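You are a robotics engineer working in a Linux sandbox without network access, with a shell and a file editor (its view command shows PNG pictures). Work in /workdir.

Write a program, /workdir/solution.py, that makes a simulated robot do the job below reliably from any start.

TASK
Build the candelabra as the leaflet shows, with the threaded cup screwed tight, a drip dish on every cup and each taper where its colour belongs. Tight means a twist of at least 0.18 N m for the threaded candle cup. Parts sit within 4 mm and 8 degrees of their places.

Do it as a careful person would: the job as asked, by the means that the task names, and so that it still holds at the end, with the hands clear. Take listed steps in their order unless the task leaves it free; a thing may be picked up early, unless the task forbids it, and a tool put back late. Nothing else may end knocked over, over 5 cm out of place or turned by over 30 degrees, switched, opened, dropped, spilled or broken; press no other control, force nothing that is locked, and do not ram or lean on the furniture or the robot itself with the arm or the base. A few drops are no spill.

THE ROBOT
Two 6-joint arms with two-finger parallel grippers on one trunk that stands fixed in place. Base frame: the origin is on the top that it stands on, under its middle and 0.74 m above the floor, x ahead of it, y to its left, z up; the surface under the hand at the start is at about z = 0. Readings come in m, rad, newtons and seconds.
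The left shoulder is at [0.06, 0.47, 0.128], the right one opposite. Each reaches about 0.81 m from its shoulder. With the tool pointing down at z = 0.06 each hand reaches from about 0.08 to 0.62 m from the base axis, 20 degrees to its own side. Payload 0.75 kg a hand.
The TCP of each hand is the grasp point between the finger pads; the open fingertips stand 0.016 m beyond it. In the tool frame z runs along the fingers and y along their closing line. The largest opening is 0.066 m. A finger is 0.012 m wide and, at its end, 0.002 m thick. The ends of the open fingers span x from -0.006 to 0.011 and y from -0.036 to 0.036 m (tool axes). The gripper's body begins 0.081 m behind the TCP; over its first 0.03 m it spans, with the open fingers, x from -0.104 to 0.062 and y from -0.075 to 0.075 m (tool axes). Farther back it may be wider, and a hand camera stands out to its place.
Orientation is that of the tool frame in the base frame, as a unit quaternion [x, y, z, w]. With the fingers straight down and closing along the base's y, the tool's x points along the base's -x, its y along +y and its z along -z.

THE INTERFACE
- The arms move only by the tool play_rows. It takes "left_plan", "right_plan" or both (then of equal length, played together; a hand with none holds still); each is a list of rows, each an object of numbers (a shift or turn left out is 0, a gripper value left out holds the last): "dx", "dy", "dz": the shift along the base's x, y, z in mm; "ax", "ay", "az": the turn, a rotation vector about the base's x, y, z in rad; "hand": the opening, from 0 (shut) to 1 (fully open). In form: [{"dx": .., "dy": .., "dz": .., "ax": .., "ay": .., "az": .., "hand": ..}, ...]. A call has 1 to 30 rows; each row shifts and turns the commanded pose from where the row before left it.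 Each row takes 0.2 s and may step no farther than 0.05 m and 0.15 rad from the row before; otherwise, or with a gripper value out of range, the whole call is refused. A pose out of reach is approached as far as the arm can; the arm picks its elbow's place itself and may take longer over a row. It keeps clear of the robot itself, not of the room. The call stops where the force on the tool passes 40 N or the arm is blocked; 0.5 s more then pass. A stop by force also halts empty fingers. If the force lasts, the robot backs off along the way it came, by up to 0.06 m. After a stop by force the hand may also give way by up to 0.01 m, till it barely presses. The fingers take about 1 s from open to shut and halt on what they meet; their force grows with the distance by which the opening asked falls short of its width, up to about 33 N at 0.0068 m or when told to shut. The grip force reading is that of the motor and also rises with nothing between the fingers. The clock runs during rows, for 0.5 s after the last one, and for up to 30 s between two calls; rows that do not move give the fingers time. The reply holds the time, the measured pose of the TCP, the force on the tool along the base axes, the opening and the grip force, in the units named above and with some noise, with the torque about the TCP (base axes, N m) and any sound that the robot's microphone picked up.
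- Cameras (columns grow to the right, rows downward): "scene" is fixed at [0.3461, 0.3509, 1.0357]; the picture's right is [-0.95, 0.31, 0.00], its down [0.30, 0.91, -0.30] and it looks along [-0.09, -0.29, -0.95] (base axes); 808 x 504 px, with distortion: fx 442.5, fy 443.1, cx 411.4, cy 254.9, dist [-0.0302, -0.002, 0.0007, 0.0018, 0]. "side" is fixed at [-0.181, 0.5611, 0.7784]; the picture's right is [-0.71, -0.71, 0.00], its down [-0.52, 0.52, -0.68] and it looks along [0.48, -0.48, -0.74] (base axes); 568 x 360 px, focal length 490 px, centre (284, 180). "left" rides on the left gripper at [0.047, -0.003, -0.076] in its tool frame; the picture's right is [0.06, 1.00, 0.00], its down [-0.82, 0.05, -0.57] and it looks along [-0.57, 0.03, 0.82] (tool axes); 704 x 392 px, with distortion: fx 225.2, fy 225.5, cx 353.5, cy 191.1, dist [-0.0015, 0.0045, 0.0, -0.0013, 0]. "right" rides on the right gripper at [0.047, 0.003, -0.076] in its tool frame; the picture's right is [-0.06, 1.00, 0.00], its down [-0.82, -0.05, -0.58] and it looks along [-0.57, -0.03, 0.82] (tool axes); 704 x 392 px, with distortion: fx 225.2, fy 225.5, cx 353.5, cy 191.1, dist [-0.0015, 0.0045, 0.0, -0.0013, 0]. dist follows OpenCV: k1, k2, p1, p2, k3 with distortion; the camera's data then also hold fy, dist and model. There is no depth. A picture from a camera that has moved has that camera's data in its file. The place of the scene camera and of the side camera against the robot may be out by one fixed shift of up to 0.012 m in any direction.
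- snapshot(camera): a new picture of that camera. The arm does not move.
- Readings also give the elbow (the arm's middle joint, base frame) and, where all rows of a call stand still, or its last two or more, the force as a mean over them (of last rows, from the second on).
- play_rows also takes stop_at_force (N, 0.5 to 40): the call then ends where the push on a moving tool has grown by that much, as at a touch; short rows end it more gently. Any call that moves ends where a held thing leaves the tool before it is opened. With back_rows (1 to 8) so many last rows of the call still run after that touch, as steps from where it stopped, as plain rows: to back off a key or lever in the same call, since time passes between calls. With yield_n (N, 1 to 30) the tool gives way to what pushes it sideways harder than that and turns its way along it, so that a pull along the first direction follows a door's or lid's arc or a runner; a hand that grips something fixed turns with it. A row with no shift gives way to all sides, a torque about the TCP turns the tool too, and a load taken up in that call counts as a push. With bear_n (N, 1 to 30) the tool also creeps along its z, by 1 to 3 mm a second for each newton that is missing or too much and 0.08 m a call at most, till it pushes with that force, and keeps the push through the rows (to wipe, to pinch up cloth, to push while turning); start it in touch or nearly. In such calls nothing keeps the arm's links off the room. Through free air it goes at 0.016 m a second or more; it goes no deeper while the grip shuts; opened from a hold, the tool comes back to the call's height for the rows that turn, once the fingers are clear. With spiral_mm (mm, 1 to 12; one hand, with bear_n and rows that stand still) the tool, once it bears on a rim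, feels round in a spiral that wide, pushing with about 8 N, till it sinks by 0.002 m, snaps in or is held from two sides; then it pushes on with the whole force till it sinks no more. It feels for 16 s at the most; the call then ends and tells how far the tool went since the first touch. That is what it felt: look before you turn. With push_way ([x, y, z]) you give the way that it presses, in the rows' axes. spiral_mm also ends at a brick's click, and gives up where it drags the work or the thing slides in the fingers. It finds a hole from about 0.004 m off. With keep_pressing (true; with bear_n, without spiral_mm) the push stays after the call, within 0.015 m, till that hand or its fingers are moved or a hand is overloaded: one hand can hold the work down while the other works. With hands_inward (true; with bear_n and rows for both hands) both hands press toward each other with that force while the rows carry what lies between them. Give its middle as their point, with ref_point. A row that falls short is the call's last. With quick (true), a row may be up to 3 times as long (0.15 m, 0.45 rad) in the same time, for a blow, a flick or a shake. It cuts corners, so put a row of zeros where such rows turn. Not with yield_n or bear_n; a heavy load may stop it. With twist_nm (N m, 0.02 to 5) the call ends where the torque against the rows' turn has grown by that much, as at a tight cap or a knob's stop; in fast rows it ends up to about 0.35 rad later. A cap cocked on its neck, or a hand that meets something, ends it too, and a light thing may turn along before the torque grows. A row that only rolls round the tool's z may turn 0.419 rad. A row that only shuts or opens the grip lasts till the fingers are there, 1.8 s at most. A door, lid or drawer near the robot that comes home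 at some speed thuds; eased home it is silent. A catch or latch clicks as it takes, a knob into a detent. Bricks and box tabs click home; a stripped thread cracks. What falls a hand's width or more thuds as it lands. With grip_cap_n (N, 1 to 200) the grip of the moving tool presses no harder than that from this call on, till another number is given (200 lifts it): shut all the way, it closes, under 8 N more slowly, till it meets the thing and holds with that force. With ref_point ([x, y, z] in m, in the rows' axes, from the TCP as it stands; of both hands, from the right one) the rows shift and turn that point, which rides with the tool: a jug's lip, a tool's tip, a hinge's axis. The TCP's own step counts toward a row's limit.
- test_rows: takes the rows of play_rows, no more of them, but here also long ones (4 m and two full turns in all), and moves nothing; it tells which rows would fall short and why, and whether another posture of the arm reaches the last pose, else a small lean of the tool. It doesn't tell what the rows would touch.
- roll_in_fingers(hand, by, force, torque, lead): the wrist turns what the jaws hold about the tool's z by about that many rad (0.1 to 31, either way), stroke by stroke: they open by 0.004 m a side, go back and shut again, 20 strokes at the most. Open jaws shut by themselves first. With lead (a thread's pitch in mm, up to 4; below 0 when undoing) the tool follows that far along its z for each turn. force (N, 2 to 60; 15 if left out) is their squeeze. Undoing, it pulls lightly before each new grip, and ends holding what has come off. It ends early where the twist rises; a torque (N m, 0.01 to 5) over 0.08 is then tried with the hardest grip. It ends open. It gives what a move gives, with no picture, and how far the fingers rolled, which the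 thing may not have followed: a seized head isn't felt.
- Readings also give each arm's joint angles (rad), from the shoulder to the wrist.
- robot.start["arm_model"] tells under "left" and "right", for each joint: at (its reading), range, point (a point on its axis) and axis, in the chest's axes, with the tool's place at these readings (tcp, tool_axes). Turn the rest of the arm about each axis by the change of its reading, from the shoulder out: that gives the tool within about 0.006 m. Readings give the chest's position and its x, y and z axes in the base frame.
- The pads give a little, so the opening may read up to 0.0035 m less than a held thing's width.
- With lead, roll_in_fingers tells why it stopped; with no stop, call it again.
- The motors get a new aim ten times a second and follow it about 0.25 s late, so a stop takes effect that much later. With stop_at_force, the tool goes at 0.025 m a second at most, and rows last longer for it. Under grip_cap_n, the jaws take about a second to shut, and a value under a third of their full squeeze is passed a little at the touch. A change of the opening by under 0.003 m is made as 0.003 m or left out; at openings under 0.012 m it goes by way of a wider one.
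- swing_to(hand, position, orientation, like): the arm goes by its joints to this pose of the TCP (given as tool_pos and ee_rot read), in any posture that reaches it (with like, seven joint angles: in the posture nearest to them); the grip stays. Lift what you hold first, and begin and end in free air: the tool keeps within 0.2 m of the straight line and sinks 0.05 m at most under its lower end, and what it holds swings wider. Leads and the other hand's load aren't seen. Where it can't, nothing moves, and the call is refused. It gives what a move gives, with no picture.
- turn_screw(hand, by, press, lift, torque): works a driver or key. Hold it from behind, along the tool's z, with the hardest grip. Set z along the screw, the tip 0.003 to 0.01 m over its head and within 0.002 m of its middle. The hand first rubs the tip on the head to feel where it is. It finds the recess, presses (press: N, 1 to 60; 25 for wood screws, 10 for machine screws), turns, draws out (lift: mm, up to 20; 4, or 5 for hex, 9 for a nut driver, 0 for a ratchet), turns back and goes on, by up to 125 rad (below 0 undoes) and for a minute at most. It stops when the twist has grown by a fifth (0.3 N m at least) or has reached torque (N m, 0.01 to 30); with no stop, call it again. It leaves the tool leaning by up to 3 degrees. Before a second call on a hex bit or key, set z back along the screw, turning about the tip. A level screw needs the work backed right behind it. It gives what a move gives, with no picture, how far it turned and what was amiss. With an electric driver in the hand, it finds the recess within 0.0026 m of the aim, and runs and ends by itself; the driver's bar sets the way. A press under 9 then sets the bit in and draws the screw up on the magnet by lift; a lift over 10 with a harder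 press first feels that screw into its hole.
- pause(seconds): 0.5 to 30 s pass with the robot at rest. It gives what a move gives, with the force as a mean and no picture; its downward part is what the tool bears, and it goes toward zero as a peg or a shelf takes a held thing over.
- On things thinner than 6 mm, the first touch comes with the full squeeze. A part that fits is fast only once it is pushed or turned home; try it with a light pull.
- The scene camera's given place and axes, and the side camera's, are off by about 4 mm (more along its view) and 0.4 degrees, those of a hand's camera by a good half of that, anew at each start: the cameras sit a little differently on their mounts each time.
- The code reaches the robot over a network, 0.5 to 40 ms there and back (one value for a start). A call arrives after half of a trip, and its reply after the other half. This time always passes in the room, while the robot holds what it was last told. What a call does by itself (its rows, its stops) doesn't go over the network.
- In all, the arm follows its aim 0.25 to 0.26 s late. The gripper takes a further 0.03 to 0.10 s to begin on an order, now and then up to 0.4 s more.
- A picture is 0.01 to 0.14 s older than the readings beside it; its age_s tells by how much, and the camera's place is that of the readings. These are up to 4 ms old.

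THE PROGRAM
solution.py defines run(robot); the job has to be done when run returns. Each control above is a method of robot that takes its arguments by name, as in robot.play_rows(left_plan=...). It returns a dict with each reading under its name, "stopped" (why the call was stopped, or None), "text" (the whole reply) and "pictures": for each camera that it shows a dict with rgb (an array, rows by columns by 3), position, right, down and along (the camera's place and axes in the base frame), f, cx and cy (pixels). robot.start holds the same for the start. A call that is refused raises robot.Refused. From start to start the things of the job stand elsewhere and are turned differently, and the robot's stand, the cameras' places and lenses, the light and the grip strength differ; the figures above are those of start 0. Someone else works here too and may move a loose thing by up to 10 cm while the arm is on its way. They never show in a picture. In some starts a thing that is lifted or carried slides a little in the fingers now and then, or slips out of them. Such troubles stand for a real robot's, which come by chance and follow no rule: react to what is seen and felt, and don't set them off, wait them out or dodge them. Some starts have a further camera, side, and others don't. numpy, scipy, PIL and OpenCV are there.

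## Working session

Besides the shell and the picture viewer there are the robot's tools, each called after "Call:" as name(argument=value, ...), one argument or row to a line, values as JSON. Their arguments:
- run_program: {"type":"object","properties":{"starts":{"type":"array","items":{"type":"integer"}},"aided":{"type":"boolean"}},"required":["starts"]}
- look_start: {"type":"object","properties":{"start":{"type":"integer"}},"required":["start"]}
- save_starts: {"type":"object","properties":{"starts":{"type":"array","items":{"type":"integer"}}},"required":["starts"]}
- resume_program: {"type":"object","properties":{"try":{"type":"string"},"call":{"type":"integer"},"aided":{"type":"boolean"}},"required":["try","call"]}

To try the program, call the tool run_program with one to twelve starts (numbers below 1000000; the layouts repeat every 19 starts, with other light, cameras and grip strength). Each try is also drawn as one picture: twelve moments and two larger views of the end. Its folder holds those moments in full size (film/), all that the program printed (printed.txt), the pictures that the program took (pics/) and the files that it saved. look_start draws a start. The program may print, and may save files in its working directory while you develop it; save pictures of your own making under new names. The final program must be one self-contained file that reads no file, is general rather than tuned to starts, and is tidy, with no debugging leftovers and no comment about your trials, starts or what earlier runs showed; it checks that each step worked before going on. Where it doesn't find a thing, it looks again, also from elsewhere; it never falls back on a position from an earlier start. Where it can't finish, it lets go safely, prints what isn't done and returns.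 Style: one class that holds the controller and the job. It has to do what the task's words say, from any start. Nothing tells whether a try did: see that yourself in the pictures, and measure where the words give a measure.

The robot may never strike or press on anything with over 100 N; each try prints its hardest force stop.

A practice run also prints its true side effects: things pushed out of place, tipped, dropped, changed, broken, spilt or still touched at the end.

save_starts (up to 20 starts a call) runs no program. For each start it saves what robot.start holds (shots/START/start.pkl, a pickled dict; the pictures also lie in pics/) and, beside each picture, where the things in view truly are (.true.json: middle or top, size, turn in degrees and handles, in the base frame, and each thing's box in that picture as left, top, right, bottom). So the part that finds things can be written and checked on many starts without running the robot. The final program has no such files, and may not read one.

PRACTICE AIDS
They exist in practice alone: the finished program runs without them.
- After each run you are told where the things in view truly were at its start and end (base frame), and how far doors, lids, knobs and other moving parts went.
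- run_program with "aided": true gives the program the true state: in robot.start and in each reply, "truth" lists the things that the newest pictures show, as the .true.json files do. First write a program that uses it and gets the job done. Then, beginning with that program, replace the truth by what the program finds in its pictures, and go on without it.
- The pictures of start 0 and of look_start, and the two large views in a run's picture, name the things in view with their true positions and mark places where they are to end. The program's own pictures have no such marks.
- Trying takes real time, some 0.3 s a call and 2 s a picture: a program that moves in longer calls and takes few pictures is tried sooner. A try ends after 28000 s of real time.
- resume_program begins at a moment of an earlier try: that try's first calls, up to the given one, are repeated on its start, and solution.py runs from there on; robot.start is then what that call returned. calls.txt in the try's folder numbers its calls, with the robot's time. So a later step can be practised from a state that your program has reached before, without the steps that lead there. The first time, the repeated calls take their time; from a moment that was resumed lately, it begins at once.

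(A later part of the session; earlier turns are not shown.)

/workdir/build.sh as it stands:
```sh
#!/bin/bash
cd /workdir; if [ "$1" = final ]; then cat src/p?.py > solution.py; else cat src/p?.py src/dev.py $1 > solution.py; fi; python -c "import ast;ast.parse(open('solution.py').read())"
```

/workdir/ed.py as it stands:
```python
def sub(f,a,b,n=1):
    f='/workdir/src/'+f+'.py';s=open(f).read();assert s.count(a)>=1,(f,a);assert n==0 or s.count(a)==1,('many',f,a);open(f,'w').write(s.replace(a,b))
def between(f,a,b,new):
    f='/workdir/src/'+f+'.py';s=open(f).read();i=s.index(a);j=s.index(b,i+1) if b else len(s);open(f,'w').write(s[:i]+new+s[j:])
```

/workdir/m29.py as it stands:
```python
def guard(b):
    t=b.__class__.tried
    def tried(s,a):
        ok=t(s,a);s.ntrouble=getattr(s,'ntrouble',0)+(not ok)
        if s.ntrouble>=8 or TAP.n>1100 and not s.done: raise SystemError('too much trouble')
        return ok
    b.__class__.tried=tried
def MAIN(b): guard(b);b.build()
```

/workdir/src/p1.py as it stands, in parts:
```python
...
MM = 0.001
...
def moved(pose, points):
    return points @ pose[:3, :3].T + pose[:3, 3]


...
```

```bash
cd /workdir && cat src/p4.py
```

```text
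class CandelabraBuilder:
    """Controls the robot and builds the candelabra."""

    def __init__(self, robot):
        self.robot = robot
        self.state, self.covariance = np.zeros(0), np.zeros((0, 0))
        self.hands = [self.new_hand(name) for name in ("left", "right")]
        self.fixed_cameras = [self.new_body(name, local=camera_pose(picture), spreads=spread(8, 8, 0.5, 0.5))
                              for name, picture in robot.start["pictures"].items() if name in ("scene", "side")]
        self.things = [self.new_body(kind, colour=colour) for kind, colour in THINGS]
        self.fixtures = [self.new_body("trunk", local=np.eye(4)),
                         *(self.new_body("plinth", local=shift(*hand.shoulder[:2], 0)) for hand in self.hands)]
        self.foot = self.named("foot")[0]
        self.post = self.new_body("post", self.foot, shift(0, 0, 88 * MM), spread(0, spin=30), "brass")
        self.things.append(self.post)
        self.steps = self.leaflet_steps()
        self.mirages, self.setbacks, self.attempt = [], [], None
        self.arranged = self.troubled = self.done = False
        self.top = 0.17  # the height that the hands keep while it isn't known where the candelabra stands

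    # What is known: the poses of hands, cameras and things, in one filter.

    def new_states(self, spreads):
        index = slice(len(self.state), len(self.state) + len(spreads))
        self.state = np.pad(self.state, (0, len(spreads)))
        self.covariance = np.pad(self.covariance, (0, len(spreads)))
        self.covariance[index, index] = np.diag(spreads ** 2)
        return index

    def new_body(self, kind, parent=None, local=None, spreads=np.zeros(6), colour=None):
        """A camera or thing at a pose in its parent's frame; without a pose it is yet to be found."""
        return Record(index=self.new_states(spreads), kind=kind, parent=parent, local=local, colour=colour,
                      last_seen=None, fallen=False, seen_closely=False, step=None, seatings=0)

    def new_hand(self, name):
        start = self.robot.start
        shoulder = np.add(start["chest position"], start["arm_model"][name]["point"][1])
        hand = Record(index=self.new_states(ARM_SPREAD), kind="hand", name=name, parent=None, shoulder=shoulder,
                      senses=np.array([-1, 1, 1, -1, 1, -1]) if name == "left" else np.ones(6), angles=None,
                      backlash=np.zeros(6), headings=np.zeros(6), bias=np.zeros(6), stop="", grasp=None,
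                      free_height=0.0)
        self.state[hand.index][BACKLASH] = 0.002
        hand.fingers = [self.new_body(kind, hand) for kind in ("first finger", "second finger")]
        self.read(hand, start)
        hand.command = hand.reading
        mount = inverse(arm_chain(shoulder, hand.angles)[0]) @ camera_pose(start["pictures"][name])
        hand.camera = self.new_body(name, hand, mount, spread(4, 4, 0.2, 0.2))
        return hand

    def named(self, kind, colour=None):
        return [thing for thing in self.things if thing.kind == kind and colour in (None, thing.colour)]

    @staticmethod
    def lineage(body):
        """The body and all that it rests on."""
        bodies = [body]
        while bodies[-1].parent is not None:
            bodies.append(bodies[-1].parent)
        return bodies

    def is_built(self, thing):
        return any(body is self.foot for body in self.lineage(thing))

    def known(self):
        return [thing for thing in self.things
                if all(body.kind == "hand" or body.local is not None for body in self.lineage(thing))]

    @staticmethod
    def joint_errors(hand, angles):
        """The matrix that gives the errors of the joints from the first states of an arm."""
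        sag = np.eye(6)[:, 1:5] * gravity_load(*arm_chain(hand.shoulder, angles))
        return np.hstack([np.eye(6), sag, -np.diag(hand.backlash), np.eye(6)])

    def true_chain(self, hand):
        errors = self.state[hand.index]
        angles = hand.angles + hand.joint_errors @ errors[:BASE.start]
        tool, points, axes = arm_chain(hand.shoulder + errors[BASE], angles)
        return tool @ shift(*errors[TOOL]), points, axes

    def pose_of(self, body):
        if body is None:
            return np.eye(4)
        if body.kind == "hand":
            return self.true_chain(body)[0]
        return self.pose_of(body.parent) @ nudged(body.local, self.state[body.index])

    def jacobian_of(self, body):
        """How a body's pose changes with the state."""
        jacobian = np.zeros((6, len(self.state)))
        if body.kind == "hand":
            tool, points, axes = self.true_chain(body)
            jacobian[:, body.index] = np.hstack([arm_jacobian(tool, points, axes) @ body.joint_errors,
                                                 np.eye(6)[:, :3], both(tool)[:, :3]])
            return jacobian
        parent = self.pose_of(body.parent)
        if body.parent is not None:
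            jacobian = carry((self.pose_of(body) - parent)[:3, 3]) @ self.jacobian_of(body.parent)
        jacobian[:, body.index] += both(parent)
        return jacobian

    def seen_from(self, camera, body):
        """A body's pose in the frame of a camera, and how that changes with the state."""
        eye, pose = self.pose_of(camera), self.pose_of(body)
        jacobian = self.jacobian_of(body) - carry((pose - eye)[:3, 3]) @ self.jacobian_of(camera)
        return inverse(eye) @ pose, both(eye).T @ jacobian

    def attach(self, body, parent, pose, spreads):
        """Starts the estimate of a body anew, at a pose in the base frame."""
        body.parent, body.local = parent, inverse(self.pose_of(parent)) @ pose
        self.state[body.index] = self.covariance[body.index] = self.covariance[:, body.index] = 0
        self.loosen(body, spreads)

    def loosen(self, body, spreads):
        """Adds doubt about a body's pose; one that is held turns about the fingers."""
        root = np.diag(spreads)
        if body.parent is not None and body.parent.kind == "hand":
            root = carry(body.local[:3, 3]) @ root
        self.covariance[body.index, body.index] += root @ root.T

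    def absorb(self, camera, body, fit):
        """Corrects the state by a fitted pose, trusting it no further than the shape's model goes."""
        sight = fit.pose[:3, 3]
        floor = np.diag(spread(0.15, 0.15, 0.25, 0.25) ** 2) * (400 if body.kind in SCENERY else 1)
        floor[:3, :3] += 0.008 ** 2 * np.outer(sight, sight) + 0.0005 ** 2 * (sight @ sight) * np.eye(3)
        soften = np.linalg.inv(np.eye(6) + fit.weight @ floor)
        weight, pull, before = soften @ fit.weight, soften @ fit.pull, self.state
        for _ in range(3):
            pose, jacobian = self.seen_from(camera, body)
            shared = self.covariance @ jacobian.T
            gain = shared @ np.linalg.inv(np.eye(6) + weight @ jacobian @ shared)
            self.state = before + gain @ (pull + weight @ (difference(fit.pose, pose) + jacobian @ (self.state - before)))
        self.covariance = self.covariance - gain @ weight @ shared.T
        self.covariance = (self.covariance + self.covariance.T) / 2

    # Looking.

    def view_of(self, camera):
        view = make_view(self.robot.snapshot(camera=camera.kind)["pictures"][camera.kind])
        view.camera, view.fits = camera, {}
        return view

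    def screens(self, view):
        """What may hide something else from the view, by the id of each body."""
        to_camera = inverse(self.pose_of(view.camera))
        bodies = self.known() + self.fixtures + (view.camera.parent.fingers if view.camera.parent else [])
        return {id(body): screen(shape_of(body.kind), to_camera @ self.pose_of(body)) for body in bodies}

    def confirm(self, view, body, screens=None, least=0.55):
        """Fits a known body to the view and, if enough of its outline is there, learns from it."""
        others = [faces for key, faces in (screens or self.screens(view)).items() if key != id(body)]
        pose, jacobian = self.seen_from(view.camera, body)
        edge_on = body.kind == "dish" and abs(pose[:3, 2] @ pose[:3, 3]) < np.sin(EDGE_ON) * np.linalg.norm(pose[:3, 3])
        fit = view.fits[id(body)] = None if edge_on else align(
            view, colour_map(view, body.colour), shape_of(body.kind), pose, jacobian @ self.covariance @ jacobian.T, others)
        if fit is not None:
            fit.good = fit.agreement > least and fit.table < 0.35 and fit.colour > 0.15
            if fit.good:
                self.absorb(view.camera, body, fit)
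                body.seen_closely |= np.linalg.norm(pose[:3, 3]) < 0.22
        return fit is not None and fit.good

    def study(self, view, first=()):
        """Confirms the known things in a view, those given and the largest first."""
        to_camera = inverse(self.pose_of(view.camera))

        def apparent_size(thing):
            shape = shape_of(thing.kind)
            points = moved(to_camera @ self.pose_of(thing), shape.cloud[::10])
            return in_picture(view, points).mean() * min(shape.radius, 0.07) / np.linalg.norm(points.mean(axis=0))

        sizes = {id(thing): apparent_size(thing) for thing in self.known()}
        things = [thing for thing in self.known() if sizes[id(thing)] * view.focal[0] > 12
                  and (thing is not self.post or self.post_turn_known())]
        things.sort(key=lambda thing: (thing.kind in SCENERY, id(thing) not in map(id, first), -sizes[id(thing)]))
        for _ in range(2):
            screens = self.screens(view)
            things = [thing for thing in things if not self.confirm(view, thing, screens)]
        for thing in self.loose():
            lying = abs(self.pose_of(thing)[2, 2]) < 0.5
            if thing.kind in ("cup", "taper") and lying or thing.kind == "dish" and thing.fallen:
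                self.check_ends(view, thing)

    def check_ends(self, view, thing):
        """Turns the estimate of a thing end for end if the view clearly speaks for that."""
        fit, shape = view.fits.get(id(thing)), shape_of(thing.kind)
        if fit is None or fit.size < 40 or thing.kind == "dish" and np.linalg.norm(fit.pose[:3, 3]) > 0.23:
            return
        eye, flip = self.pose_of(view.camera), shift(*shape.middle) @ turn(np.pi, 0, 0) @ shift(*-shape.middle)
        spreads = self.resting_spread(thing, self.pose_of(thing), 3, 4)
        others = [faces for key, faces in self.screens(view).items() if key != id(thing)]
        rival = align(view, colour_map(view, thing.colour), shape, fit.pose @ flip,
                      both(eye).T @ np.diag(spreads ** 2) @ both(eye), others)
        if rival is None or rival.agreement < 0.4:
            return
        if rival.agreement > fit.agreement + 0.15 if thing.kind == "dish" else rival.support > fit.support + 0.08:
            self.attach(thing, None, eye @ rival.pose, spreads)
            self.confirm(view, thing)

    def post_turn_known(self):
        return self.covariance[self.post.index, self.post.index][5, 5] < (10 * DEGREE) ** 2

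    def fits_for(self, view, thing):
        """What a view says about a thing and about all that is built on the same foot."""
        built = self.is_built(thing)
        return list(filter(None, (view.fits.get(id(other)) for other in self.known()
                                  if other is thing or built and self.is_built(other))))

    def shows(self, view, thing):
        return sum(fit.size * (fit.good - 0.3) for fit in self.fits_for(view, thing)) > 0

    def look(self, hand, *wanted):
        """Takes a picture with a hand's camera, which has to show the wanted things about where they should be."""
        view = self.view_of(hand.camera)
        roots = [self.foot if self.is_built(thing) else thing for thing in wanted]
        self.study(view, roots)
        for thing, root in zip(wanted, roots):
            if not self.fits_for(view, thing):
                if thing.parent is hand:
                    continue
                raise RuntimeError(f"the {thing.kind} is out of sight")
            before = self.state.copy(), self.covariance.copy()
            for doubt in (3, 9):
                if not self.shows(view, thing):
                    self.loosen(root, self.doubt_about(root, doubt))
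                    self.study(view, [root])
            if not self.shows(view, thing) and root.seen_closely and root is not self.foot:
                self.state, self.covariance = before
                self.confirm(view, thing, least=0.35)  # glare may blot out much of an outline
            if not self.shows(view, thing) and root.parent is None:
                self.lose(root)
                raise RuntimeError(f"the {root.kind} isn't where it was")
        return view

    def loose(self):
        """The parts that are known to be on the table."""
        return [thing for thing in self.known() if thing.parent is None and thing.kind not in SCENERY]

    def drop_absent(self, view):
        """Gives up each loose part in whose place the view shows the bare table; tells whether there was any."""
        screens, count = self.screens(view), len(self.missing())
        for thing in self.loose():
            if id(thing) not in view.fits:
                self.confirm(view, thing, screens, least=np.inf)
            fit = view.fits[id(thing)]
            if fit is not None and fit.table > fit.colour + 0.35 and fit.agreement < 0.35 and fit.size > 15:
                self.loosen(thing, self.doubt_about(thing, 5))
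                if not self.confirm(view, thing, screens):
                    self.lose(thing)
        return len(self.missing()) > count

    def doubt_about(self, thing, size):
        """How a thing may have moved unseen, by about `size` mm."""
        if thing.parent is not None and thing.parent.kind == "hand":
            return np.array([size * MM, 0.1 * size * MM, size * MM, 0.5 * size * DEGREE, 2 * size * DEGREE, 0.5 * size * DEGREE])
        return self.resting_spread(thing, self.pose_of(thing), size, size / 2) * np.r_[1, 1, [size / 9] * 3, 1]

    def missing(self):
        return [thing for thing in self.things if thing.local is None]

    def lose(self, thing, fallen=False):
        """Gives up the estimate of a thing's pose; if it was only ever seen from afar, that was a mirage."""
        thing.last_seen, thing.fallen = self.pose_of(thing)[:3, 3], thing.fallen or fallen
        if not thing.seen_closely:
            self.mirages.append((thing.kind, thing.last_seen))
        if thing is self.foot:
            self.top = max(self.top, *(moved(self.pose_of(other), shape_of(other.kind).vertices)[:, 2].max()
                                       for other in self.known() if self.is_built(other)))
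            self.loosen(self.post, spread(0, spin=30))
        thing.parent, thing.local, thing.seen_closely, self.arranged = None, None, False, False

    def claim(self, view, least):
        """Searches a view for all things that are missing; a camera far away isn't believed twice about a place."""
        for thing in self.missing():
            if self.claim_seated(view, thing):
                continue
            for score, fit, pose in self.detect(view, thing):
                mirage = any(kind == thing.kind and np.linalg.norm(place - pose[:3, 3]) < 0.02 for kind, place in self.mirages)
                if score > least and fit.agreement > 0.3 and not (mirage and fit.pose[2, 3] > 0.3):
                    self.attach(thing, None, pose, self.resting_spread(thing, pose, 60, 15))
                    self.absorb(view.camera, thing, fit)
                    break

    def claim_seated(self, view, thing):
        """Tells whether a view shows a missing part in the place to which it was last brought."""
        step = thing.step
        if step is None or step.part is not None or self.foot.local is None or view.camera.parent is None:
            return False
        seat = self.pose_of(step.holder) @ step.place
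        self.attach(thing, step.holder, seat, spread(0.7, 3 if thing.kind == "cup" else 0.7, 1.5, 2))
        if np.linalg.norm((seat - self.pose_of(view.camera))[:3, 3]) < 0.25 and self.confirm(view, thing, least=0.65):
            step.part = None if thing.kind == "cup" else thing
            return True
        thing.parent = thing.local = None
        return False

    def detect(self, view, thing):
        """Searches the whole table in the view for things of one kind; gives the poses, best first."""
        eye, shape = self.pose_of(view.camera), shape_of(thing.kind)
        screens, rack, found = self.screens(view), self.named("rack")[0], []
        for rests in rests_of(thing.kind, thing.fallen):
            in_rack = thing.kind == "taper" and rests[0][2, 2] > 0.9
            colours = colour_map(view, thing.colour) * over_table(view, eye)
            colours *= uncovered(view, [faces for key, faces in screens.items() if not (in_rack and key == id(rack))])
            for cover, pose in likely_poses(view, inverse(eye), colours, thing.kind, rests, 1 if thing.kind == "leaflet" else 10):
                prior = both(eye).T @ np.diag(self.resting_spread(thing, pose, 4, 3) ** 2) @ both(eye)
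                fit = align(view, colours, shape, inverse(eye) @ pose, prior, list(screens.values()))
                if fit is not None:
                    found.append((cover if thing.kind == "leaflet" else fit.score, fit, eye @ fit.pose))
        return sorted(found, key=lambda entry: -entry[0] - 0.5 * entry[1].agreement)

    @staticmethod
    def resting_spread(thing, pose, across, spin):
        """How well a thing on the table is known; round things that stand upright have no spin."""
        if thing.kind == "taper":  # one that has fallen may lean on the rack
            return spread(across, 1, 1.5) if pose[2, 2] > 0.9 else spread(across, 8, 10, spin)
        if pose[2, 2] < 0.9:
            return spread(across, 1.5, 4, spin)
        return spread(across, 0.2, 0.2, spin * (thing.kind in (*BRANCHES, *SCENERY)))

    def read(self, hand, reply):
        """Takes in a hand's readings."""
        hand.reading = shift(*reply[hand.name + "_tool_pos"])
        hand.reading[:3, :3] = Rotation.from_quat(reply[hand.name + "_ee_rot"]).as_matrix()
        hand.joints = np.array(reply[hand.name + "_joint angles"], float)
        angles = hand.joints[JOINT_READINGS] * hand.senses
        tool, points, axes = arm_chain(hand.shoulder, angles)
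        weights = np.array([12, 12, 12, 1.4, 1.4, 1.4])
        jacobian = arm_jacobian(tool, points, axes) * weights[:, None]
        angles += np.linalg.solve(jacobian.T @ jacobian + np.eye(6), jacobian.T @ (weights * difference(hand.reading, tool)))
        if hand.angles is not None:
            step = angles - hand.angles
            hand.backlash = np.clip(hand.backlash + step / 0.005, -1, 1)
            wander = np.arange(hand.index.start, hand.index.stop)[WANDER]
            kept = np.exp(-np.linalg.norm(step) / 0.5 - np.minimum(np.abs(step), 0.005) * 6)
            self.state[wander] *= kept
            self.covariance[wander] *= kept[:, None]
            self.covariance[:, wander] *= kept
            self.covariance[wander, wander] += (1 - kept ** 2) * ARM_SPREAD[WANDER] ** 2
        hand.angles, hand.joint_errors = angles, self.joint_errors(hand, angles)
        hand.gap = reply[hand.name + "_finger_gap"]
        for finger, side in zip(hand.fingers, (1, -1)):
            finger.local = shift(0, side * hand.gap / 2, 0)
```

```bash
cd /workdir && cat a99.py; cat src/dev.py; sed -n 55,90p src/p1.py; sed -n 1,60p src/p3.py
```

```text
from dv import *
# replay the search for fallen tapers on saved looks with the present code
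for a in sys.argv[1:]:
    run,*ns=a.split(':');keep=None
    for n in map(int,ns):
        b,v=load(run,n,False);T=[t for t in v.truth or [] if t['name']=='blue taper' and 20<t.get('tilt',0)]
        if not T: continue
        c=[t for t in b.named('taper','blue') if t.fallen and (t.local is None or t.parent is None)]
        p=min(c,key=lambda t:np.linalg.norm((mid(b,t) if t.local is not None else t.last_seen)-T[0]['centre']))
        if keep is None: p.local=None;b.study(v);b.mirages=[];t0=time.time();b.claim(v,.62)
        else:
            b.attach(p,None,keep[0],np.zeros(6));b.covariance[p.index,p.index]=keep[1];b.loosen(p,b.doubt_about(p,1));b.study(v,[p])
            for doubt in(3,9):
                if not b.shows(v,p): b.loosen(p,b.doubt_about(p,doubt));b.study(v,[p])
        f=v.fits.get(id(p))
        if p.local is not None: keep=b.pose_of(p),b.covariance[p.index,p.index].copy()
        print(run,n,v.camera.kind,p.local is not None and (np.round(mid(b,p)*1000),np.round(b.pose_of(p)[:3,2],2),round(np.degrees(np.arccos(b.pose_of(p)[2,2])))),f and round(f.agreement,2),'true',np.round(np.array(T[0]['centre'])*1000),T[0]['tilt'])


# ---- development tail
import pickle, time, traceback, os
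def fmt(v):
    if isinstance(v,np.ndarray) and v.shape==(6,): return '[%.1f %.1f %.1f | %.1f %.1f %.1f]'%(*(v[:3]*1000),*np.degrees(v[3:]))
    if isinstance(v,np.ndarray): return str(np.round(v,3).tolist())
    return '%.2f'%v if isinstance(v,float) else str(v)
LOG=open('log.txt','w');RESUME=None
class Tap:
    def __init__(s,robot): s.r=robot;s.start=robot.start;s.n=0;s.t=0;s.Refused=robot.Refused;s.calls=[];s.last=None
    def __getattr__(s,name):
        def call(**kw):
            s.n+=1;r=getattr(s.r,name)(**kw);s.t=r.get('time_s',s.t);s.last=r
            s.calls.append((s.n,name,kw,{k:v for k,v in r.items() if k!='pictures'}))
            return r
        return call
def say(*v):
    LOG.write('%d %.0fs '%(TAP.n,TAP.t)+' '.join(map(fmt,v))+'\n');LOG.flush()
class Dev(CandelabraBuilder):
    def note(s,*v): s.flush();say(*v)
    def dump(s): return {k:x for k,x in s.__dict__.items() if k not in('robot','pending')}
    def view_of(s,camera):
        s.flush();v=super().view_of(camera);pic=dict(TAP.last['pictures'][camera.kind]);pic['rgb']=cv2.imencode('.png',pic['rgb'])[1]
        pickle.dump((s.dump(),camera,pic,TAP.last.get('truth')),open('look%03d.pkl'%TAP.n,'wb'));s.pending=(TAP.n,v,TAP.last.get('truth'));return v
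    def flush(s):
        if not getattr(s,'pending',None): return
        n,v,T=s.pending;s.pending=None
        LOG.write('   look %d %s: '%(n,v.camera.kind)+' '.join('%s%s%.0f'%(t.kind[:3],'+' if v.fits[id(t)].good else '!',v.fits[id(t)].agreement*100) for t in s.things if v.fits.get(id(t)))+(' MISSING '+','.join(t.kind for t in s.missing()) if s.missing() else '')+'\n')
    def play(s,*a,**k): s.flush();return super().play(*a,**k)
    def advance(s):
        pickle.dump(s.dump(),open('chk%03d.pkl'%TAP.n,'wb'));say('CHK');return super().advance()
def run(robot):
    global TAP
    TAP=Tap(robot);t0=time.time();c0=time.process_time()
    try:
        if RESUME:
            b=Dev.__new__(Dev);d=pickle.load(open(RESUME[0],'rb'));b.__dict__.update(d[0] if isinstance(d,tuple) else d);b.robot=TAP;TAP.n=RESUME[1];b.survey=lambda:None
            del b.survey;AGAIN(b)
        else: b=Dev(TAP);MAIN(b)
        b.flush()
    except Exception: say(traceback.format_exc());print(traceback.format_exc()[-600:])
    pickle.dump(TAP.calls,open('calls.pkl','wb'));pickle.dump(b.dump(),open('end.pkl','wb'))
    say('real %.0f cpu %.0f'%(time.time()-t0,time.process_time()-c0))
def MAIN(b): b.build()
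def AGAIN(b): b.work()
}
FINEST_STEP = 0.4 * MM  # outlines so near that a pixel is finer than this are judged in coarser steps
EDGE_ON = 17 * DEGREE  # a dish that is seen flatter than this tells nothing
COLOUR_SPREAD = np.array([0.05, 0.05, 0.22], np.float32)

TABLE = ((-0.07, 0.72), (-0.6, 0.62))  # the stretch of x and of y in which things are looked for
THINGS = [("leaflet", "white"), ("foot", "brass"), ("long arm", "brass"), ("short arm", "brass"), ("cup", "brass"),
          ("bead", "white"), ("collar", "blue"), ("taper", "pink"), ("taper", "pink"), ("taper", "blue"),
          ("taper", "blue"), ("taper", "cream"), ("rack", "wood"), *[("dish", "grey")] * 5]

SCENERY = ("leaflet", "rack")
BRANCHES = {"long arm": 110, "short arm": 80}  # the arms of the candelabra, with the mm from hub to cup

# The tilts (degrees) at which a thing comes to rest: as it is laid out, and after a fall.
RESTS = {"long arm": (0, 102, 85, 180), "short arm": (0, 102, 85, 180), "bead": (0, 90), "cup": (90, 0, 77, 103, 180),
         "dish": (0, 90), "taper": (0, 90, 115)}

# How a part is held: its width there, the heights on its axis at which it may be taken, and how far
# behind the fingertips that place lies when it stands and when it lies (mm).
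GRIPS = {"foot": (40, (62,), 8, 8), "long arm": (36, (11,), 7, 7), "short arm": (36, (11,), 7, 7),
         "bead": (39, (12,), 8, 11), "collar": (43, (6.5,), 3.5, 3.5), "cup": (27, (37,), 9, 11),
         "dish": (53, (7.5,), 3.5, 3.5), "taper": (19, (62, 48, 80, 100), 14, 6)}
GRIP_FORCE, HARDEST_GRIP = 20, 200
HOVER = 60 * MM
AMPLE_ROOM = 35 * MM  # with so much round it, an arm goes at full speed
RISKY_COST = 7.0  # of a transfer that an error of a few mm could make impossible
BEST_STAND = (0.29, 0.03)  # where both hands reach all round the candelabra
SNUG_TORQUE, TIGHT_TORQUE = 0.16, 0.27  # N m; tight is well over the 0.18 asked for, to cover the reading's error
THREAD_LEAD = 0.2 * MM  # for each rad


def shift(x, y, z):
    pose = np.eye(4)
    pose[:3, 3] = x, y, z
    return pose

def grounded(kind, attitude):
    """The pose in which a thing that is turned so touches the table, with its middle over the origin."""
    shape = shape_of(kind)
    x, y, _ = moved(attitude, shape.middle)
    return shift(-x, -y, -moved(attitude, shape.vertices)[:, 2].min()) @ attitude


def rests_of(kind, fallen):
    """For each way in which a kind of thing may rest, its poses over the origin of the table."""
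    if kind == "leaflet":
        return [[turn(0, 0, yaw * DEGREE) for yaw in range(-40, 40, 2)]]
    ways = []
    for tilt in RESTS.get(kind, (0,))[:None if fallen else 1]:
        rest = shift(0, 0, 8 * MM * (kind == "taper" and tilt == 0)) @ grounded(kind, turn(tilt * DEGREE, 0, 0))
        span = 2 * np.pi if tilt % 180 else np.pi * (kind in (*BRANCHES, "rack"))
        ways.append([turn(0, 0, yaw) @ rest for yaw in np.arange(0, span + 0.01, 9 * MM / shape_of(kind).radius)])
    return ways


def probes_of(kind, rest):
    """Points that show the colour of a resting thing, and points round it that don't."""
    if kind == "leaflet":  # only its lower part stands out against the table
        def frame(margin):
            places = [(across, -margin) for across in np.linspace(-195, 195, 16)]
            places += [(side * (210 + margin), up) for side in (1, -1) for up in np.linspace(15, 90, 8)]
            return moved(rest, np.array(places) @ [[0, 1, 0], [0.524, 0, 0.852]] * MM)

        return frame(-10), frame(12)
    cloud, ways = moved(rest, shape_of(kind).cloud), ring(1, 0, 16)
    return cloud[np.linspace(0, len(cloud) - 1, 48).astype(int)], cloud[(cloud @ ways.T).argmax(axis=0)] + 9 * MM * ways


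def likely_poses(view, to_camera, colours, kind, rests, count):
    """The poses on the table in which a shape covers its colour best, and no more than that, with their scores."""
    step = (8 if kind == "leaflet" else 3) * MM
    spots = np.stack(np.meshgrid(*[np.arange(low, high, step) for low, high in TABLE], [0.0]), axis=-1).reshape(-1, 3)
    nearby = cv2.dilate(colours, np.ones((7, 7), np.uint8))
    middles = moved(to_camera, spots + [0, 0, probes_of(kind, rests[0])[0][:, 2].mean()])
    pixels = np.clip(project(view, middles), 0, view.size - 1).astype(int)
    spots = spots[in_picture(view, middles, 0) & (nearby[pixels[:, 1], pixels[:, 0]] > 0.4)][:30000]
    if not len(spots):
        return []
    scores = []
    for rest in rests:
        inside, around = (sample(colours, project(view, np.float32(moved(to_camera, spots)[:, None] + probes @ to_camera[:3, :3].T)))
                          for probes in probes_of(kind, rest))
        scores.append(inside.mean(axis=1) - 0.8 * around.mean(axis=1))
    best, scores, poses = np.argmax(scores, axis=0), np.max(scores, axis=0), []
    while len(poses) < count and scores.max() > 0.15:
        peak = scores.argmax()
        poses.append((scores[peak], shift(*spots[peak]) @ rests[best[peak]]))
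        scores[np.linalg.norm(spots - spots[peak], axis=1) < 15 * MM] = 0
    return poses


def align(view, colours, shape, pose, prior, screens):
    """Fits a shape to the picture from a pose in the camera's frame that is known to the covariance `prior`."""
    line = contour(view, shape, pose, screens, most=150)
    if line.rim.sum() < 12:
        return None
```

```bash
cd /workdir && ./build.sh m29.py && time python a99.py 035_start19:105:109:184:192 035_start35:104:170:178:180 035_start21:104:212:224 035_start23:107:110:116 035_start25:114:189:219:235 035_start31:114:215:246
```

```text
035_start19 105 scene (array([461., -86.,   0.]), array([ 0.98, -0.12, -0.15]), 99) None true [467. -82.  28.] 115
035_start19 109 right (array([469., -83.,  24.]), array([-0.87,  0.13,  0.48]), 61) 0.83 true [467. -82.  28.] 115
035_start19 184 left (array([468., -83.,  30.]), array([ 0.89, -0.17, -0.43]), 116) 0.99 true [467. -82.  28.] 115
035_start19 192 right (array([468., -84.,  28.]), array([ 0.88, -0.17, -0.43]), 116) 1.0 true [467. -82.  28.] 115
035_start35 104 scene (array([434.,  -5., -12.]), array([ 0.9 ,  0.2 , -0.38]), 112) None true [415.  -3.  28.] 115
035_start35 170 left (array([434.,  -0.,  -2.]), array([ 0.88,  0.19, -0.44]), 116) 0.78 true [415.  -3.  28.] 115
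035_start35 178 left (array([436.,   0.,  -1.]), array([ 0.87,  0.19, -0.46]), 117) 0.86 true [415.  -3.  28.] 115
035_start35 180 left (array([444.,   1.,   9.]), array([ 0.85,  0.17, -0.49]), 119) 0.66 true [415.  -3.  28.] 115
035_start21 104 scene (array([488., -54., -27.]), array([ 0.74, -0.15, -0.65]), 131) None true [474. -39.  28.] 115
035_start21 212 left (array([490., -49., -16.]), array([ 0.76, -0.13, -0.64]), 130) 0.77 true [474. -39.  28.] 115
035_start21 224 left (array([490., -51., -16.]), array([ 0.77, -0.15, -0.62]), 128) 0.55 true [480. -38.  27.] 113
035_start23 107 scene (array([495., -35.,  13.]), array([ 0.99,  0.11, -0.03]), 92) None true [507. -37.  29.] 116
035_start23 110 right (array([505., -31.,  23.]), array([ 0.94,  0.08, -0.33]), 110) 0.59 true [507. -37.  29.] 116
035_start23 116 left (array([502., -36.,  26.]), array([ 0.88,  0.19, -0.43]), 115) 0.97 true [507. -37.  29.] 116
035_start25 114 scene (array([ 495., -184.,   10.]), array([0.99, 0.13, 0.08]), 85) None true [ 501. -177.   29.] 116
035_start25 189 left (array([ 502., -184.,   26.]), array([ 0.91,  0.04, -0.42]), 115) 0.78 true [ 501. -177.   29.] 116
035_start25 219 right (array([ 502., -182.,   29.]), array([ 0.9 , -0.03, -0.43]), 115) 0.97 true [ 501. -177.   29.] 116
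035_start25 235 right (array([ 504., -180.,   28.]), array([ 0.9 , -0.03, -0.43]), 115) 1.0 true [ 501. -177.   29.] 116
035_start31 114 scene (array([470., -78., -12.]), array([-0.87, -0.37, -0.33]), 109) None true [487. -64.  27.] 110
035_start31 215 right (array([470., -78., -12.]), array([-0.87, -0.37, -0.33]), 109) 0.37 true [487. -64.  27.] 110
035_start31 246 right (array([457., -63.,   2.]), array([-0.98, -0.08, -0.16]), 99) 0.64 true [487. -64.  27.] 110
real	0m16.041s
user	0m26.399s
sys	0m0.335s
```

```bash
cd /workdir && sed -n 1,330p src/p6.py
```

```text
    def leaflet_steps(self):
        """What goes where, in the leaflet's order; `entry` is how far above its seat a part meets its holder."""
        def step(kind, holder, place, entry, play, colour=None):
            lift = entry + (34 if holder is self.post and kind != "cup" else 20)
            return Record(kind=kind, colour=colour, holder=holder, place=place, entry=entry * MM, lift=lift * MM,
                          play=play * MM, short={"cup": 8, "taper": 9}.get(kind, 4.5) * MM, part=None)

        long_arm, short_arm, cup = (self.named(kind)[0] for kind in ("long arm", "short arm", "cup"))
        steps = [step("long arm", self.post, np.eye(4), 68, 1.2),
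                 step("bead", self.post, shift(0, 0, 18 * MM), 50, 1.0),
                 step("short arm", self.post, shift(0, 0, 42 * MM) @ turn(0, 0, np.pi / 2), 26, 1.2),
                 step("collar", self.post, shift(0, 0, 60 * MM), 8, 1.0),
                 step("cup", self.post, shift(0, 0, 70 * MM), 12, 0.6)]
        cups = [(long_arm, 110, "blue"), (long_arm, -110, "blue"), (short_arm, 80, "pink"), (short_arm, -80, "pink"),
                (cup, 0, "cream")]
        steps += [step("dish", holder, shift(x * MM, 0, 20 * MM), 26, 0.65) for holder, x, _ in cups]
        return steps + [step("taper", holder, shift(x * MM, 0, 24 * MM), 22, 0.45, colour) for holder, x, colour in cups]

    def next_move(self, steps, layout, used):
        """Of the steps that the leaflet lets be next, the hardest one that can be done, and the best route for it."""
        def best_route(step, stops):
            seat = layout[id(step.holder)][1] @ step.place
            parts = [part for part in self.named(step.kind, step.colour) if id(part) in layout and id(part) not in used]
            return min((self.route(part, seat, step.lift, layout, stops) for part in parts), key=self.cost_of, default=None)

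        steps = [step for step in steps if step.kind == steps[0].kind][:1 if steps[0].kind == "dish" else None]
        for stops in range(3):
            moves = [(step, route) for step in steps for route in [best_route(step, stops)] if route]
            if moves:
                step, route = max(moves, key=lambda move: self.cost_of(move[1]))
                if stops < 2 and self.cost_of(route) > 8 + 6 * stops:
                    route = min(route, best_route(step, stops + 1), key=self.cost_of)
                return step, route
        return steps[0], None

    def steps_left(self):
        return [step for step in self.steps if step.part is None]

    def built_ids(self):
        return {id(thing) for thing in self.things if self.is_built(thing)}

    def rehearse(self, layout, limit):
        """Goes through the steps that are left in the mind.

        Gives their cost, how many stay undone (one that is only just possible counts in part), and where the snags lie.
        """
        layout, used, plan = dict(layout), self.built_ids(), Record(undone=0, cost=0, snags=[])
        steps = [step for step in self.steps_left() if step.kind != "cup" or id(self.named("cup")[0]) not in used]
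        while steps and plan.cost < limit:
            step, route = self.next_move(steps, layout, used)
            if route is None:
                plan.snags = [pose[:3, 3] for key, (kind, pose) in layout.items() if kind == step.kind and key not in used]
                steps *= bool(plan.snags)  # a part that is missing is no matter of room
                break
            used.add(id(route[-1].part))
            around = self.obstacles({key: entry for key, entry in layout.items() if key not in used})
            gaps, nearest = around.query(moved(route[-1].target, shape_of(step.kind).cloud), distance_upper_bound=0.1)
            if gaps.min() < 10 * MM:
                plan.snags = [around.data[nearest[gaps.argmin()]]]
                break
            if max(leg.cost for leg in route) > RISKY_COST:
                plan.undone, plan.snags = plan.undone + 0.25, plan.snags + [route[0].source[:3, 3]]
            plan.cost += self.cost_of(route) + 30 * np.exp(-gaps.min() / (8 * MM))
            layout[id(route[-1].part)] = step.kind, route[-1].target
            steps = [other for other in steps if other is not step]
        plan.undone += len(steps)
        return plan

    def hard_to_screw(self, layout):
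        """Tells whether the cup is still to be screwed in, at a place where the arms only just reach it."""
        step = self.steps[4]
        site = self.site("cup", layout[id(self.post)][1] @ step.place, grasps_of("cup", "screw"), step.lift, None)
        return step.part is None and site.bounds.min() > 1.6

    def prospect(self, layout):
        """The better rehearsal of the two ways in which the arms go on the square post."""
        best = Record(undone=np.inf, cost=np.inf)
        for spin in [turn(0, 0, 0)] + [turn(0, 0, np.pi / 2)] * (self.steps[0].part is None):
            plan = self.rehearse({**layout, id(self.post): ("post", layout[id(self.post)][1] @ spin)},
                                 np.inf if best.undone else best.cost)
            self.note("prospect", layout[id(self.foot)][1][:2, 3], spin[1, 0], float(plan.undone), plan.cost)
            plan.spin = spin
            best = min(best, plan, key=lambda each: (each.undone, each.cost))
        if self.hard_to_screw(layout):
            best.undone, best.snags = best.undone + 0.5, []
        return best

    # Finding things.

    @staticmethod
    def lookout(hand, inward, radius, height):
        """A pose with the fingers down, `inward` degrees round from straight ahead of the shoulder."""
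        way = -np.sign(hand.shoulder[1]) * inward * DEGREE
        return shift(*hand.shoulder[:2], height) @ turn(0, 0, way) @ shift(radius, 0, 0) @ pointing(0)

    def stand_aside(self, hand):
        aside = self.lookout(hand, -30, 0.19, 0.28)
        if np.linalg.norm((self.pose_of(hand) - aside)[:3, 3]) > 0.05:
            self.travel(hand, aside)

    def take_turn(self, hand):
        """Clears the other hand out of the way."""
        self.stand_aside(self.other(hand))

    def viewpoints(self, hand, point, distance):
        """Poses from which the hand's camera sees a point well, with the fingertips `distance` short of it."""
        obstacles, options = self.obstacles(self.layout()), []
        for azimuth in range(0, 360, 20):
            for tilt in (10, 27, 45):
                tool = shift(*point) @ turn(0, 0, azimuth * DEGREE) @ pointing(tilt * DEGREE) @ shift(0, 0, -FINGERTIP - distance)
                cost = strain(hand, self.postures_for(hand, tool)) + ((tilt - 27) / 25) ** 2
                if cost < np.inf and clearance(obstacles, placed(tool, hand_spheres(66)), 0.03) > 0.02:
                    options.append((cost, tool))
        return [tool for _, tool in sorted(options, key=lambda option: option[0])]

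    def go_and_see(self, hand, tool):
        """Takes an empty hand to a viewpoint, with the fingers out of the camera's way."""
        self.take_turn(hand)
        self.travel(hand, tool)
        if hand.gap < 35 * MM:
            self.set_opening(hand, 60)

    def calibrate_camera(self, hand, view):
        """Finds where a hand's camera sits from the fingertips that it shows."""
        tips = [self.new_body(finger.kind + "tip", hand, finger.local, colour="dark") for finger in hand.fingers]
        for _ in range(3):
            for tip in tips:
                self.confirm(view, tip, {None: screen(shape_of(tip.kind), np.eye(4))})

    def scan(self, camera, least=0.62):
        """Takes a picture, and searches it for what is missing."""
        view = self.view_of(camera)
        self.study(view)
        self.claim(view, least)
        return view

    def survey(self):
        """Looks the table over with all cameras."""
        for hand in self.hands:
            self.stand_aside(hand)
        for camera in self.fixed_cameras:
            self.scan(camera)
        for hand in self.hands:
            for inward in (20, 70):
                self.travel(hand, self.lookout(hand, inward, 0.22, 0.27))
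                self.calibrate_camera(hand, self.scan(hand.camera))
            self.stand_aside(hand)

    def lacking(self):
        return [thing for thing in self.missing() if thing.kind not in SCENERY]

    def cameras_over(self, places):
        """Brings each free hand's camera over each of the places."""
        for place in places:
            for hand in self.hands:
                height = max(place[2], self.top - 0.06 if self.foot.local is None else 0.04)
                for tool in self.viewpoints(hand, [*place[:2], height], 0.12)[:1] if self.part_in(hand) is None else ():
                    if self.tried(lambda: self.go_and_see(hand, tool)):
                        yield hand.camera

    def cameras_for_search(self):
        """Brings one camera after the other into place: near where a thing was last seen, then all over the table."""
        places = [thing.last_seen for thing in self.lacking() if thing.last_seen is not None]
        for hand in self.hands:
            if any(np.linalg.norm(self.pose_of(hand)[:2, 3] - place[:2]) < 0.15 for place in places):
                yield hand.camera
        if self.foot.local is not None:
            yield from self.cameras_over(places)
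        for hand in self.hands:
            self.stand_aside(hand)
        yield from self.fixed_cameras
        yield from self.cameras_over(places + [(x, y, 0) for x in (0.2, 0.45) for y in (-0.3, 0, 0.3)])

    def search(self):
        """Looks for the parts that are missing till all are found, the second time round in any attitude."""
        for least in (0.62, 0.52):
            for camera in self.cameras_for_search() if self.lacking() else ():
                self.scan(camera, least)
                if not self.lacking():
                    return
            for thing in self.lacking():
                thing.fallen = True

    def check_table(self):
        """Looks from above for parts that have been moved; after trouble, with the empty hands out of the view."""
        troubled, self.troubled = self.troubled, False
        for hand in self.hands:
            if troubled and self.part_in(hand) is None:
                self.stand_aside(hand)
        if self.drop_absent(self.view_of(self.fixed_cameras[0])):
            self.search()

    def find_post_turn(self):
        """Looks at the square post from close by with both hands to learn how it is turned."""
        for hand in self.hands:
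            for tool in self.viewpoints(hand, moved(self.pose_of(self.post), [0, 0, 0.075]), 0.04)[:1]:
                self.go_and_see(hand, tool)
                view = self.look(hand, self.foot)
                if not self.post_turn_known():
                    self.fit_post_turn(view)
        if not self.post_turn_known():
            raise RuntimeError("the post can't be seen")
        self.arranged = False

    def fit_post_turn(self, view):
        """Tries all turns of the post, judged by the long arm once that is on it."""
        witness = self.steps[0].part or self.post
        screens = [faces for key, faces in self.screens(view).items() if key not in (id(witness), id(self.post))]
        pose, jacobian = self.seen_from(view.camera, self.foot)
        prior = carry(88 * MM * pose[:3, 2]) @ jacobian
        prior = prior @ self.covariance @ prior.T + both(pose) @ np.diag(spread(0.3, 0.3, 0, 5) ** 2) @ both(pose).T
        fits = [align(view, colour_map(view, "brass"), shape_of(witness.kind),
                      pose @ shift(0, 0, 88 * MM) @ turn(0, 0, yaw * DEGREE), prior, screens) for yaw in range(0, 180, 9)]
        best = max(filter(None, fits), key=lambda fit: fit.support, default=None)
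        if best:
            yaw = np.arctan2(*(inverse(pose) @ best.pose)[1::-1, 0])
            self.attach(self.post, self.foot, self.pose_of(self.foot) @ shift(0, 0, 88 * MM) @ turn(0, 0, yaw), spread(0, spin=5))
            self.confirm(view, witness)

    # The job.

    def arrange(self):
        """Chooses how the arms go on the post, but first moves a part or the foot if the job would get stuck."""
        layout = self.layout()
        plan, remedy = self.prospect(layout), None
        suspects = self.parts_near(plan.snags)
        if not all(part.seen_closely for part in suspects):
            return self.examine([part for part in suspects if not part.seen_closely])
        shiftings = islice(self.shiftings(layout), 4 if plan.undone < 0.5 else None)
        for leg, outcome in chain(self.errands(layout, suspects), shiftings) if plan.undone else ():
            other = self.prospect(outcome)
            if other.undone < plan.undone:
                plan, remedy = other, leg
            if not plan.undone:
                break
        if remedy is None:
            self.post.local, self.arranged = self.post.local @ plan.spin, True
            return None
        self.note("remedy", remedy.part.kind, remedy.source[:3, 3], remedy.target[:3, 3], plan.undone)
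        return self.drag_foot(remedy) if remedy.part is self.foot else self.carry_out(remedy)

    def parts_near(self, points):
        """The few parts on the table that lie nearest to any of the points."""
        def distance(part):
            cloud = moved(self.pose_of(part), shape_of(part.kind).cloud)
            return min((np.linalg.norm(cloud - point, axis=1).min() for point in points), default=np.inf)

        parts = [part for part in self.loose() if part is not self.foot and distance(part) < 0.13]
        return sorted(parts, key=distance)[:3]

    def examine(self, parts):
        """Makes sure from close by that the parts are where they were seen from afar."""
        for part in parts:
            for camera in islice(self.cameras_over([self.pose_of(part)[:3, 3]]), 1):
                self.loosen(part, self.doubt_about(part, 3))
                self.look(camera.parent, part)
            part.seen_closely = True

    def errands(self, layout, parts):
        """Transfers that take one of the parts to a free spot well away from the foot, each with what comes of it."""
        spots = self.obstacles(layout, extra=moved(self.pose_of(self.foot), ring(0.14, 0.1, 24)))
        for part in parts:
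            if part.kind != "taper" or self.pose_of(part)[2, 2] < 0.9:
                relay = self.relay(part, layout, spots)
                for leg in sorted(filter(None, (relay.leg(0, place) for place in relay.places)), key=lambda leg: leg.cost)[:2]:
                    yield leg, {**layout, id(part): (part.kind, leg.target)}

    def shiftings(self, layout):
        """Transfers that slide the foot to other places, the likeliest first, each with what comes of it."""
        foot, built = self.pose_of(self.foot), self.built_ids()
        around = self.obstacles({key: entry for key, entry in layout.items() if key not in built})
        body = np.vstack([moved(pose, shape_of(kind).cloud[::5]) for key, (kind, pose) in layout.items() if key in built])
        offsets = [radius * way for radius in (0.04, 0.08, 0.13) for way in ring(1, 0, 12)]
        offsets.sort(key=lambda offset: np.linalg.norm(offset) + 0.6 * np.linalg.norm((foot[:3, 3] + offset)[:2] - BEST_STAND))
        for offset in offsets:
            outcome = {key: (kind, shift(*offset) @ pose if key in built else pose) for key, (kind, pose) in layout.items()}
            room = min(around.query(body + share * offset, distance_upper_bound=0.1)[0].min() for share in (0.3, 0.6, 1))
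            leg = room > 15 * MM and not self.hard_to_screw(outcome) and self.shifting(offset, layout, around)
            if leg:
                yield leg, outcome

    def shifting(self, offset, layout, around):
        """The best way to slide the foot by an offset without turning it."""
        foot, obstacles = self.pose_of(self.foot), self.obstacles(layout, without=self.foot)
        source = self.site("foot", foot, grasps_of("foot", "carry"), HOVER, obstacles)

        def best(side, index):
            take = source.best(side, index)[1]
            tools = np.array([shift(*share * offset + [0, 0, z]) @ take for share, z in ((0.5, 0), (1, 0), (1, HOVER))])
            room = min(clearance(around, placed(tool, hand_spheres(66))) for tool in tools)
            return strain(self.hands[side], self.postures_for(self.hands[side], tools)).sum() if room > 8 * MM else np.inf, tools[1]

        return self.transfer(self.foot, source, Record(bounds=0, best=best))

    def drag_foot(self, leg):
        """Slides the foot over the table, since it is too heavy to lift."""
        hand, offset = leg.hand, (leg.target - leg.source)[:3, 3]
        self.grip(leg, leg.grasp.force)
        start = self.pose_of(hand)
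        goal = shift(*offset + [0, 0, 3 * MM]) @ start
        try:
            self.glide(hand, goal, step=5 * MM, touching=True)
            if not hand.stop:  # the soft joints leave the foot short of the goal
                lag = np.clip((goal - self.pose_of(hand))[:2, 3], -0.02, 0.02)
                self.glide(hand, shift(*lag, 0) @ goal, step=5 * MM, touching=True)
        finally:
            self.follow(hand, [hand.angles], touching=True)
            rest = shift(*(self.pose_of(hand) - start)[:2, 3], 0) @ leg.source
            self.let_go(hand)
            self.attach(self.foot, None, rest, spread(5, 0.2, 0.2))
            self.loosen(self.post, spread(0, spin=30))
        self.rise(hand, HOVER)
        self.look(hand, self.foot)

    def look_below(self, hand, part):
        """Looks at a part before the hand goes down to the table, and at whether all else there is still in place."""
        if self.drop_absent(self.look(hand, part)):
            raise RuntimeError("something on the table has been moved")

    def carry_out(self, leg, step=None):
        """Takes a part to a spot on the table, or to its seat for a step."""
        place = inverse(self.pose_of(step.holder)) @ leg.target if leg.seating else None
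        self.pick(leg)
        return self.seat(leg.hand, step, place) if leg.seating else self.set_down(leg.hand, leg.target)

    def grip(self, leg, force):
        """Steers the open fingers round a part and shuts them."""
        hand, part = leg.hand, leg.part
        self.attempt, held = leg.take, inverse(leg.take) @ leg.source
```

```bash
cd /workdir && python - <<'E'
from ed import *
sub('p4',"""                if fit is not None:
                    found.append(""","""                if fit is not None and moved(eye @ fit.pose, shape.vertices)[:, 2].min() > -8 * MM:
                    found.append(""")
E
./build.sh m29.py && time python a99.py 035_start19:105:109:184:192 035_start35:104:170:178:180 035_start21:104:212:224 035_start23:107:110:116 035_start25:114:189:219:235 035_start31:114:215:246
```

```text
035_start19 105 scene (array([456., -81.,  25.]), array([-0.88,  0.  , -0.47]), 118) None true [467. -82.  28.] 115
035_start19 109 right (array([456., -81.,  25.]), array([-0.88,  0.  , -0.47]), 118) 0.33 true [467. -82.  28.] 115
035_start19 184 left (array([433., -83.,  33.]), array([-0.96, -0.09, -0.26]), 105) 0.57 true [467. -82.  28.] 115
035_start19 192 right (array([408., -80.,  49.]), array([ 0.91, -0.12,  0.39]), 67) 0.58 true [467. -82.  28.] 115
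035_start35 104 scene (array([409.,  -8.,  12.]), array([0.95, 0.3 , 0.04]), 88) None true [415.  -3.  28.] 115
035_start35 170 left (array([418.,  -5.,   6.]), array([ 0.96,  0.2 , -0.21]), 102) 0.72 true [415.  -3.  28.] 115
035_start35 178 left (array([421.,  -3.,   6.]), array([ 0.95,  0.22, -0.22]), 103) 0.69 true [415.  -3.  28.] 115
035_start35 180 left (array([422.,  -3.,   8.]), array([ 0.95,  0.22, -0.21]), 102) 0.56 true [415.  -3.  28.] 115
035_start21 104 scene (array([474., -36.,  34.]), array([ 0.83, -0.11, -0.55]), 123) None true [474. -39.  28.] 115
035_start21 212 left (array([476., -38.,  29.]), array([ 0.86, -0.09, -0.49]), 120) 0.99 true [474. -39.  28.] 115
035_start21 224 left (array([478., -39.,  29.]), array([ 0.9 , -0.09, -0.42]), 115) 0.88 true [480. -38.  27.] 113
035_start23 107 scene (array([495., -35.,  13.]), array([ 0.99,  0.11, -0.03]), 92) None true [507. -37.  29.] 116
035_start23 110 right (array([505., -31.,  23.]), array([ 0.94,  0.08, -0.33]), 110) 0.59 true [507. -37.  29.] 116
035_start23 116 left (array([502., -36.,  26.]), array([ 0.88,  0.19, -0.43]), 115) 0.97 true [507. -37.  29.] 116
035_start25 114 scene (array([ 495., -184.,   10.]), array([0.99, 0.13, 0.08]), 85) None true [ 501. -177.   29.] 116
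035_start25 189 left (array([ 502., -184.,   26.]), array([ 0.91,  0.04, -0.42]), 115) 0.78 true [ 501. -177.   29.] 116
035_start25 219 right (array([ 502., -182.,   29.]), array([ 0.9 , -0.03, -0.43]), 115) 0.97 true [ 501. -177.   29.] 116
035_start25 235 right (array([ 504., -180.,   28.]), array([ 0.9 , -0.03, -0.43]), 115) 1.0 true [ 501. -177.   29.] 116
035_start31 114 scene (array([477., -69.,  10.]), array([0.96, 0.28, 0.09]), 85) None true [487. -64.  27.] 110
035_start31 215 right (array([484., -64.,  30.]), array([-0.9 , -0.15,  0.4 ]), 66) 0.68 true [487. -64.  27.] 110
035_start31 246 right (array([486., -63.,  29.]), array([ 0.93,  0.13, -0.33]), 109) 0.97 true [487. -64.  27.] 110
real	0m15.755s
user	0m26.488s
sys	0m0.258s
```

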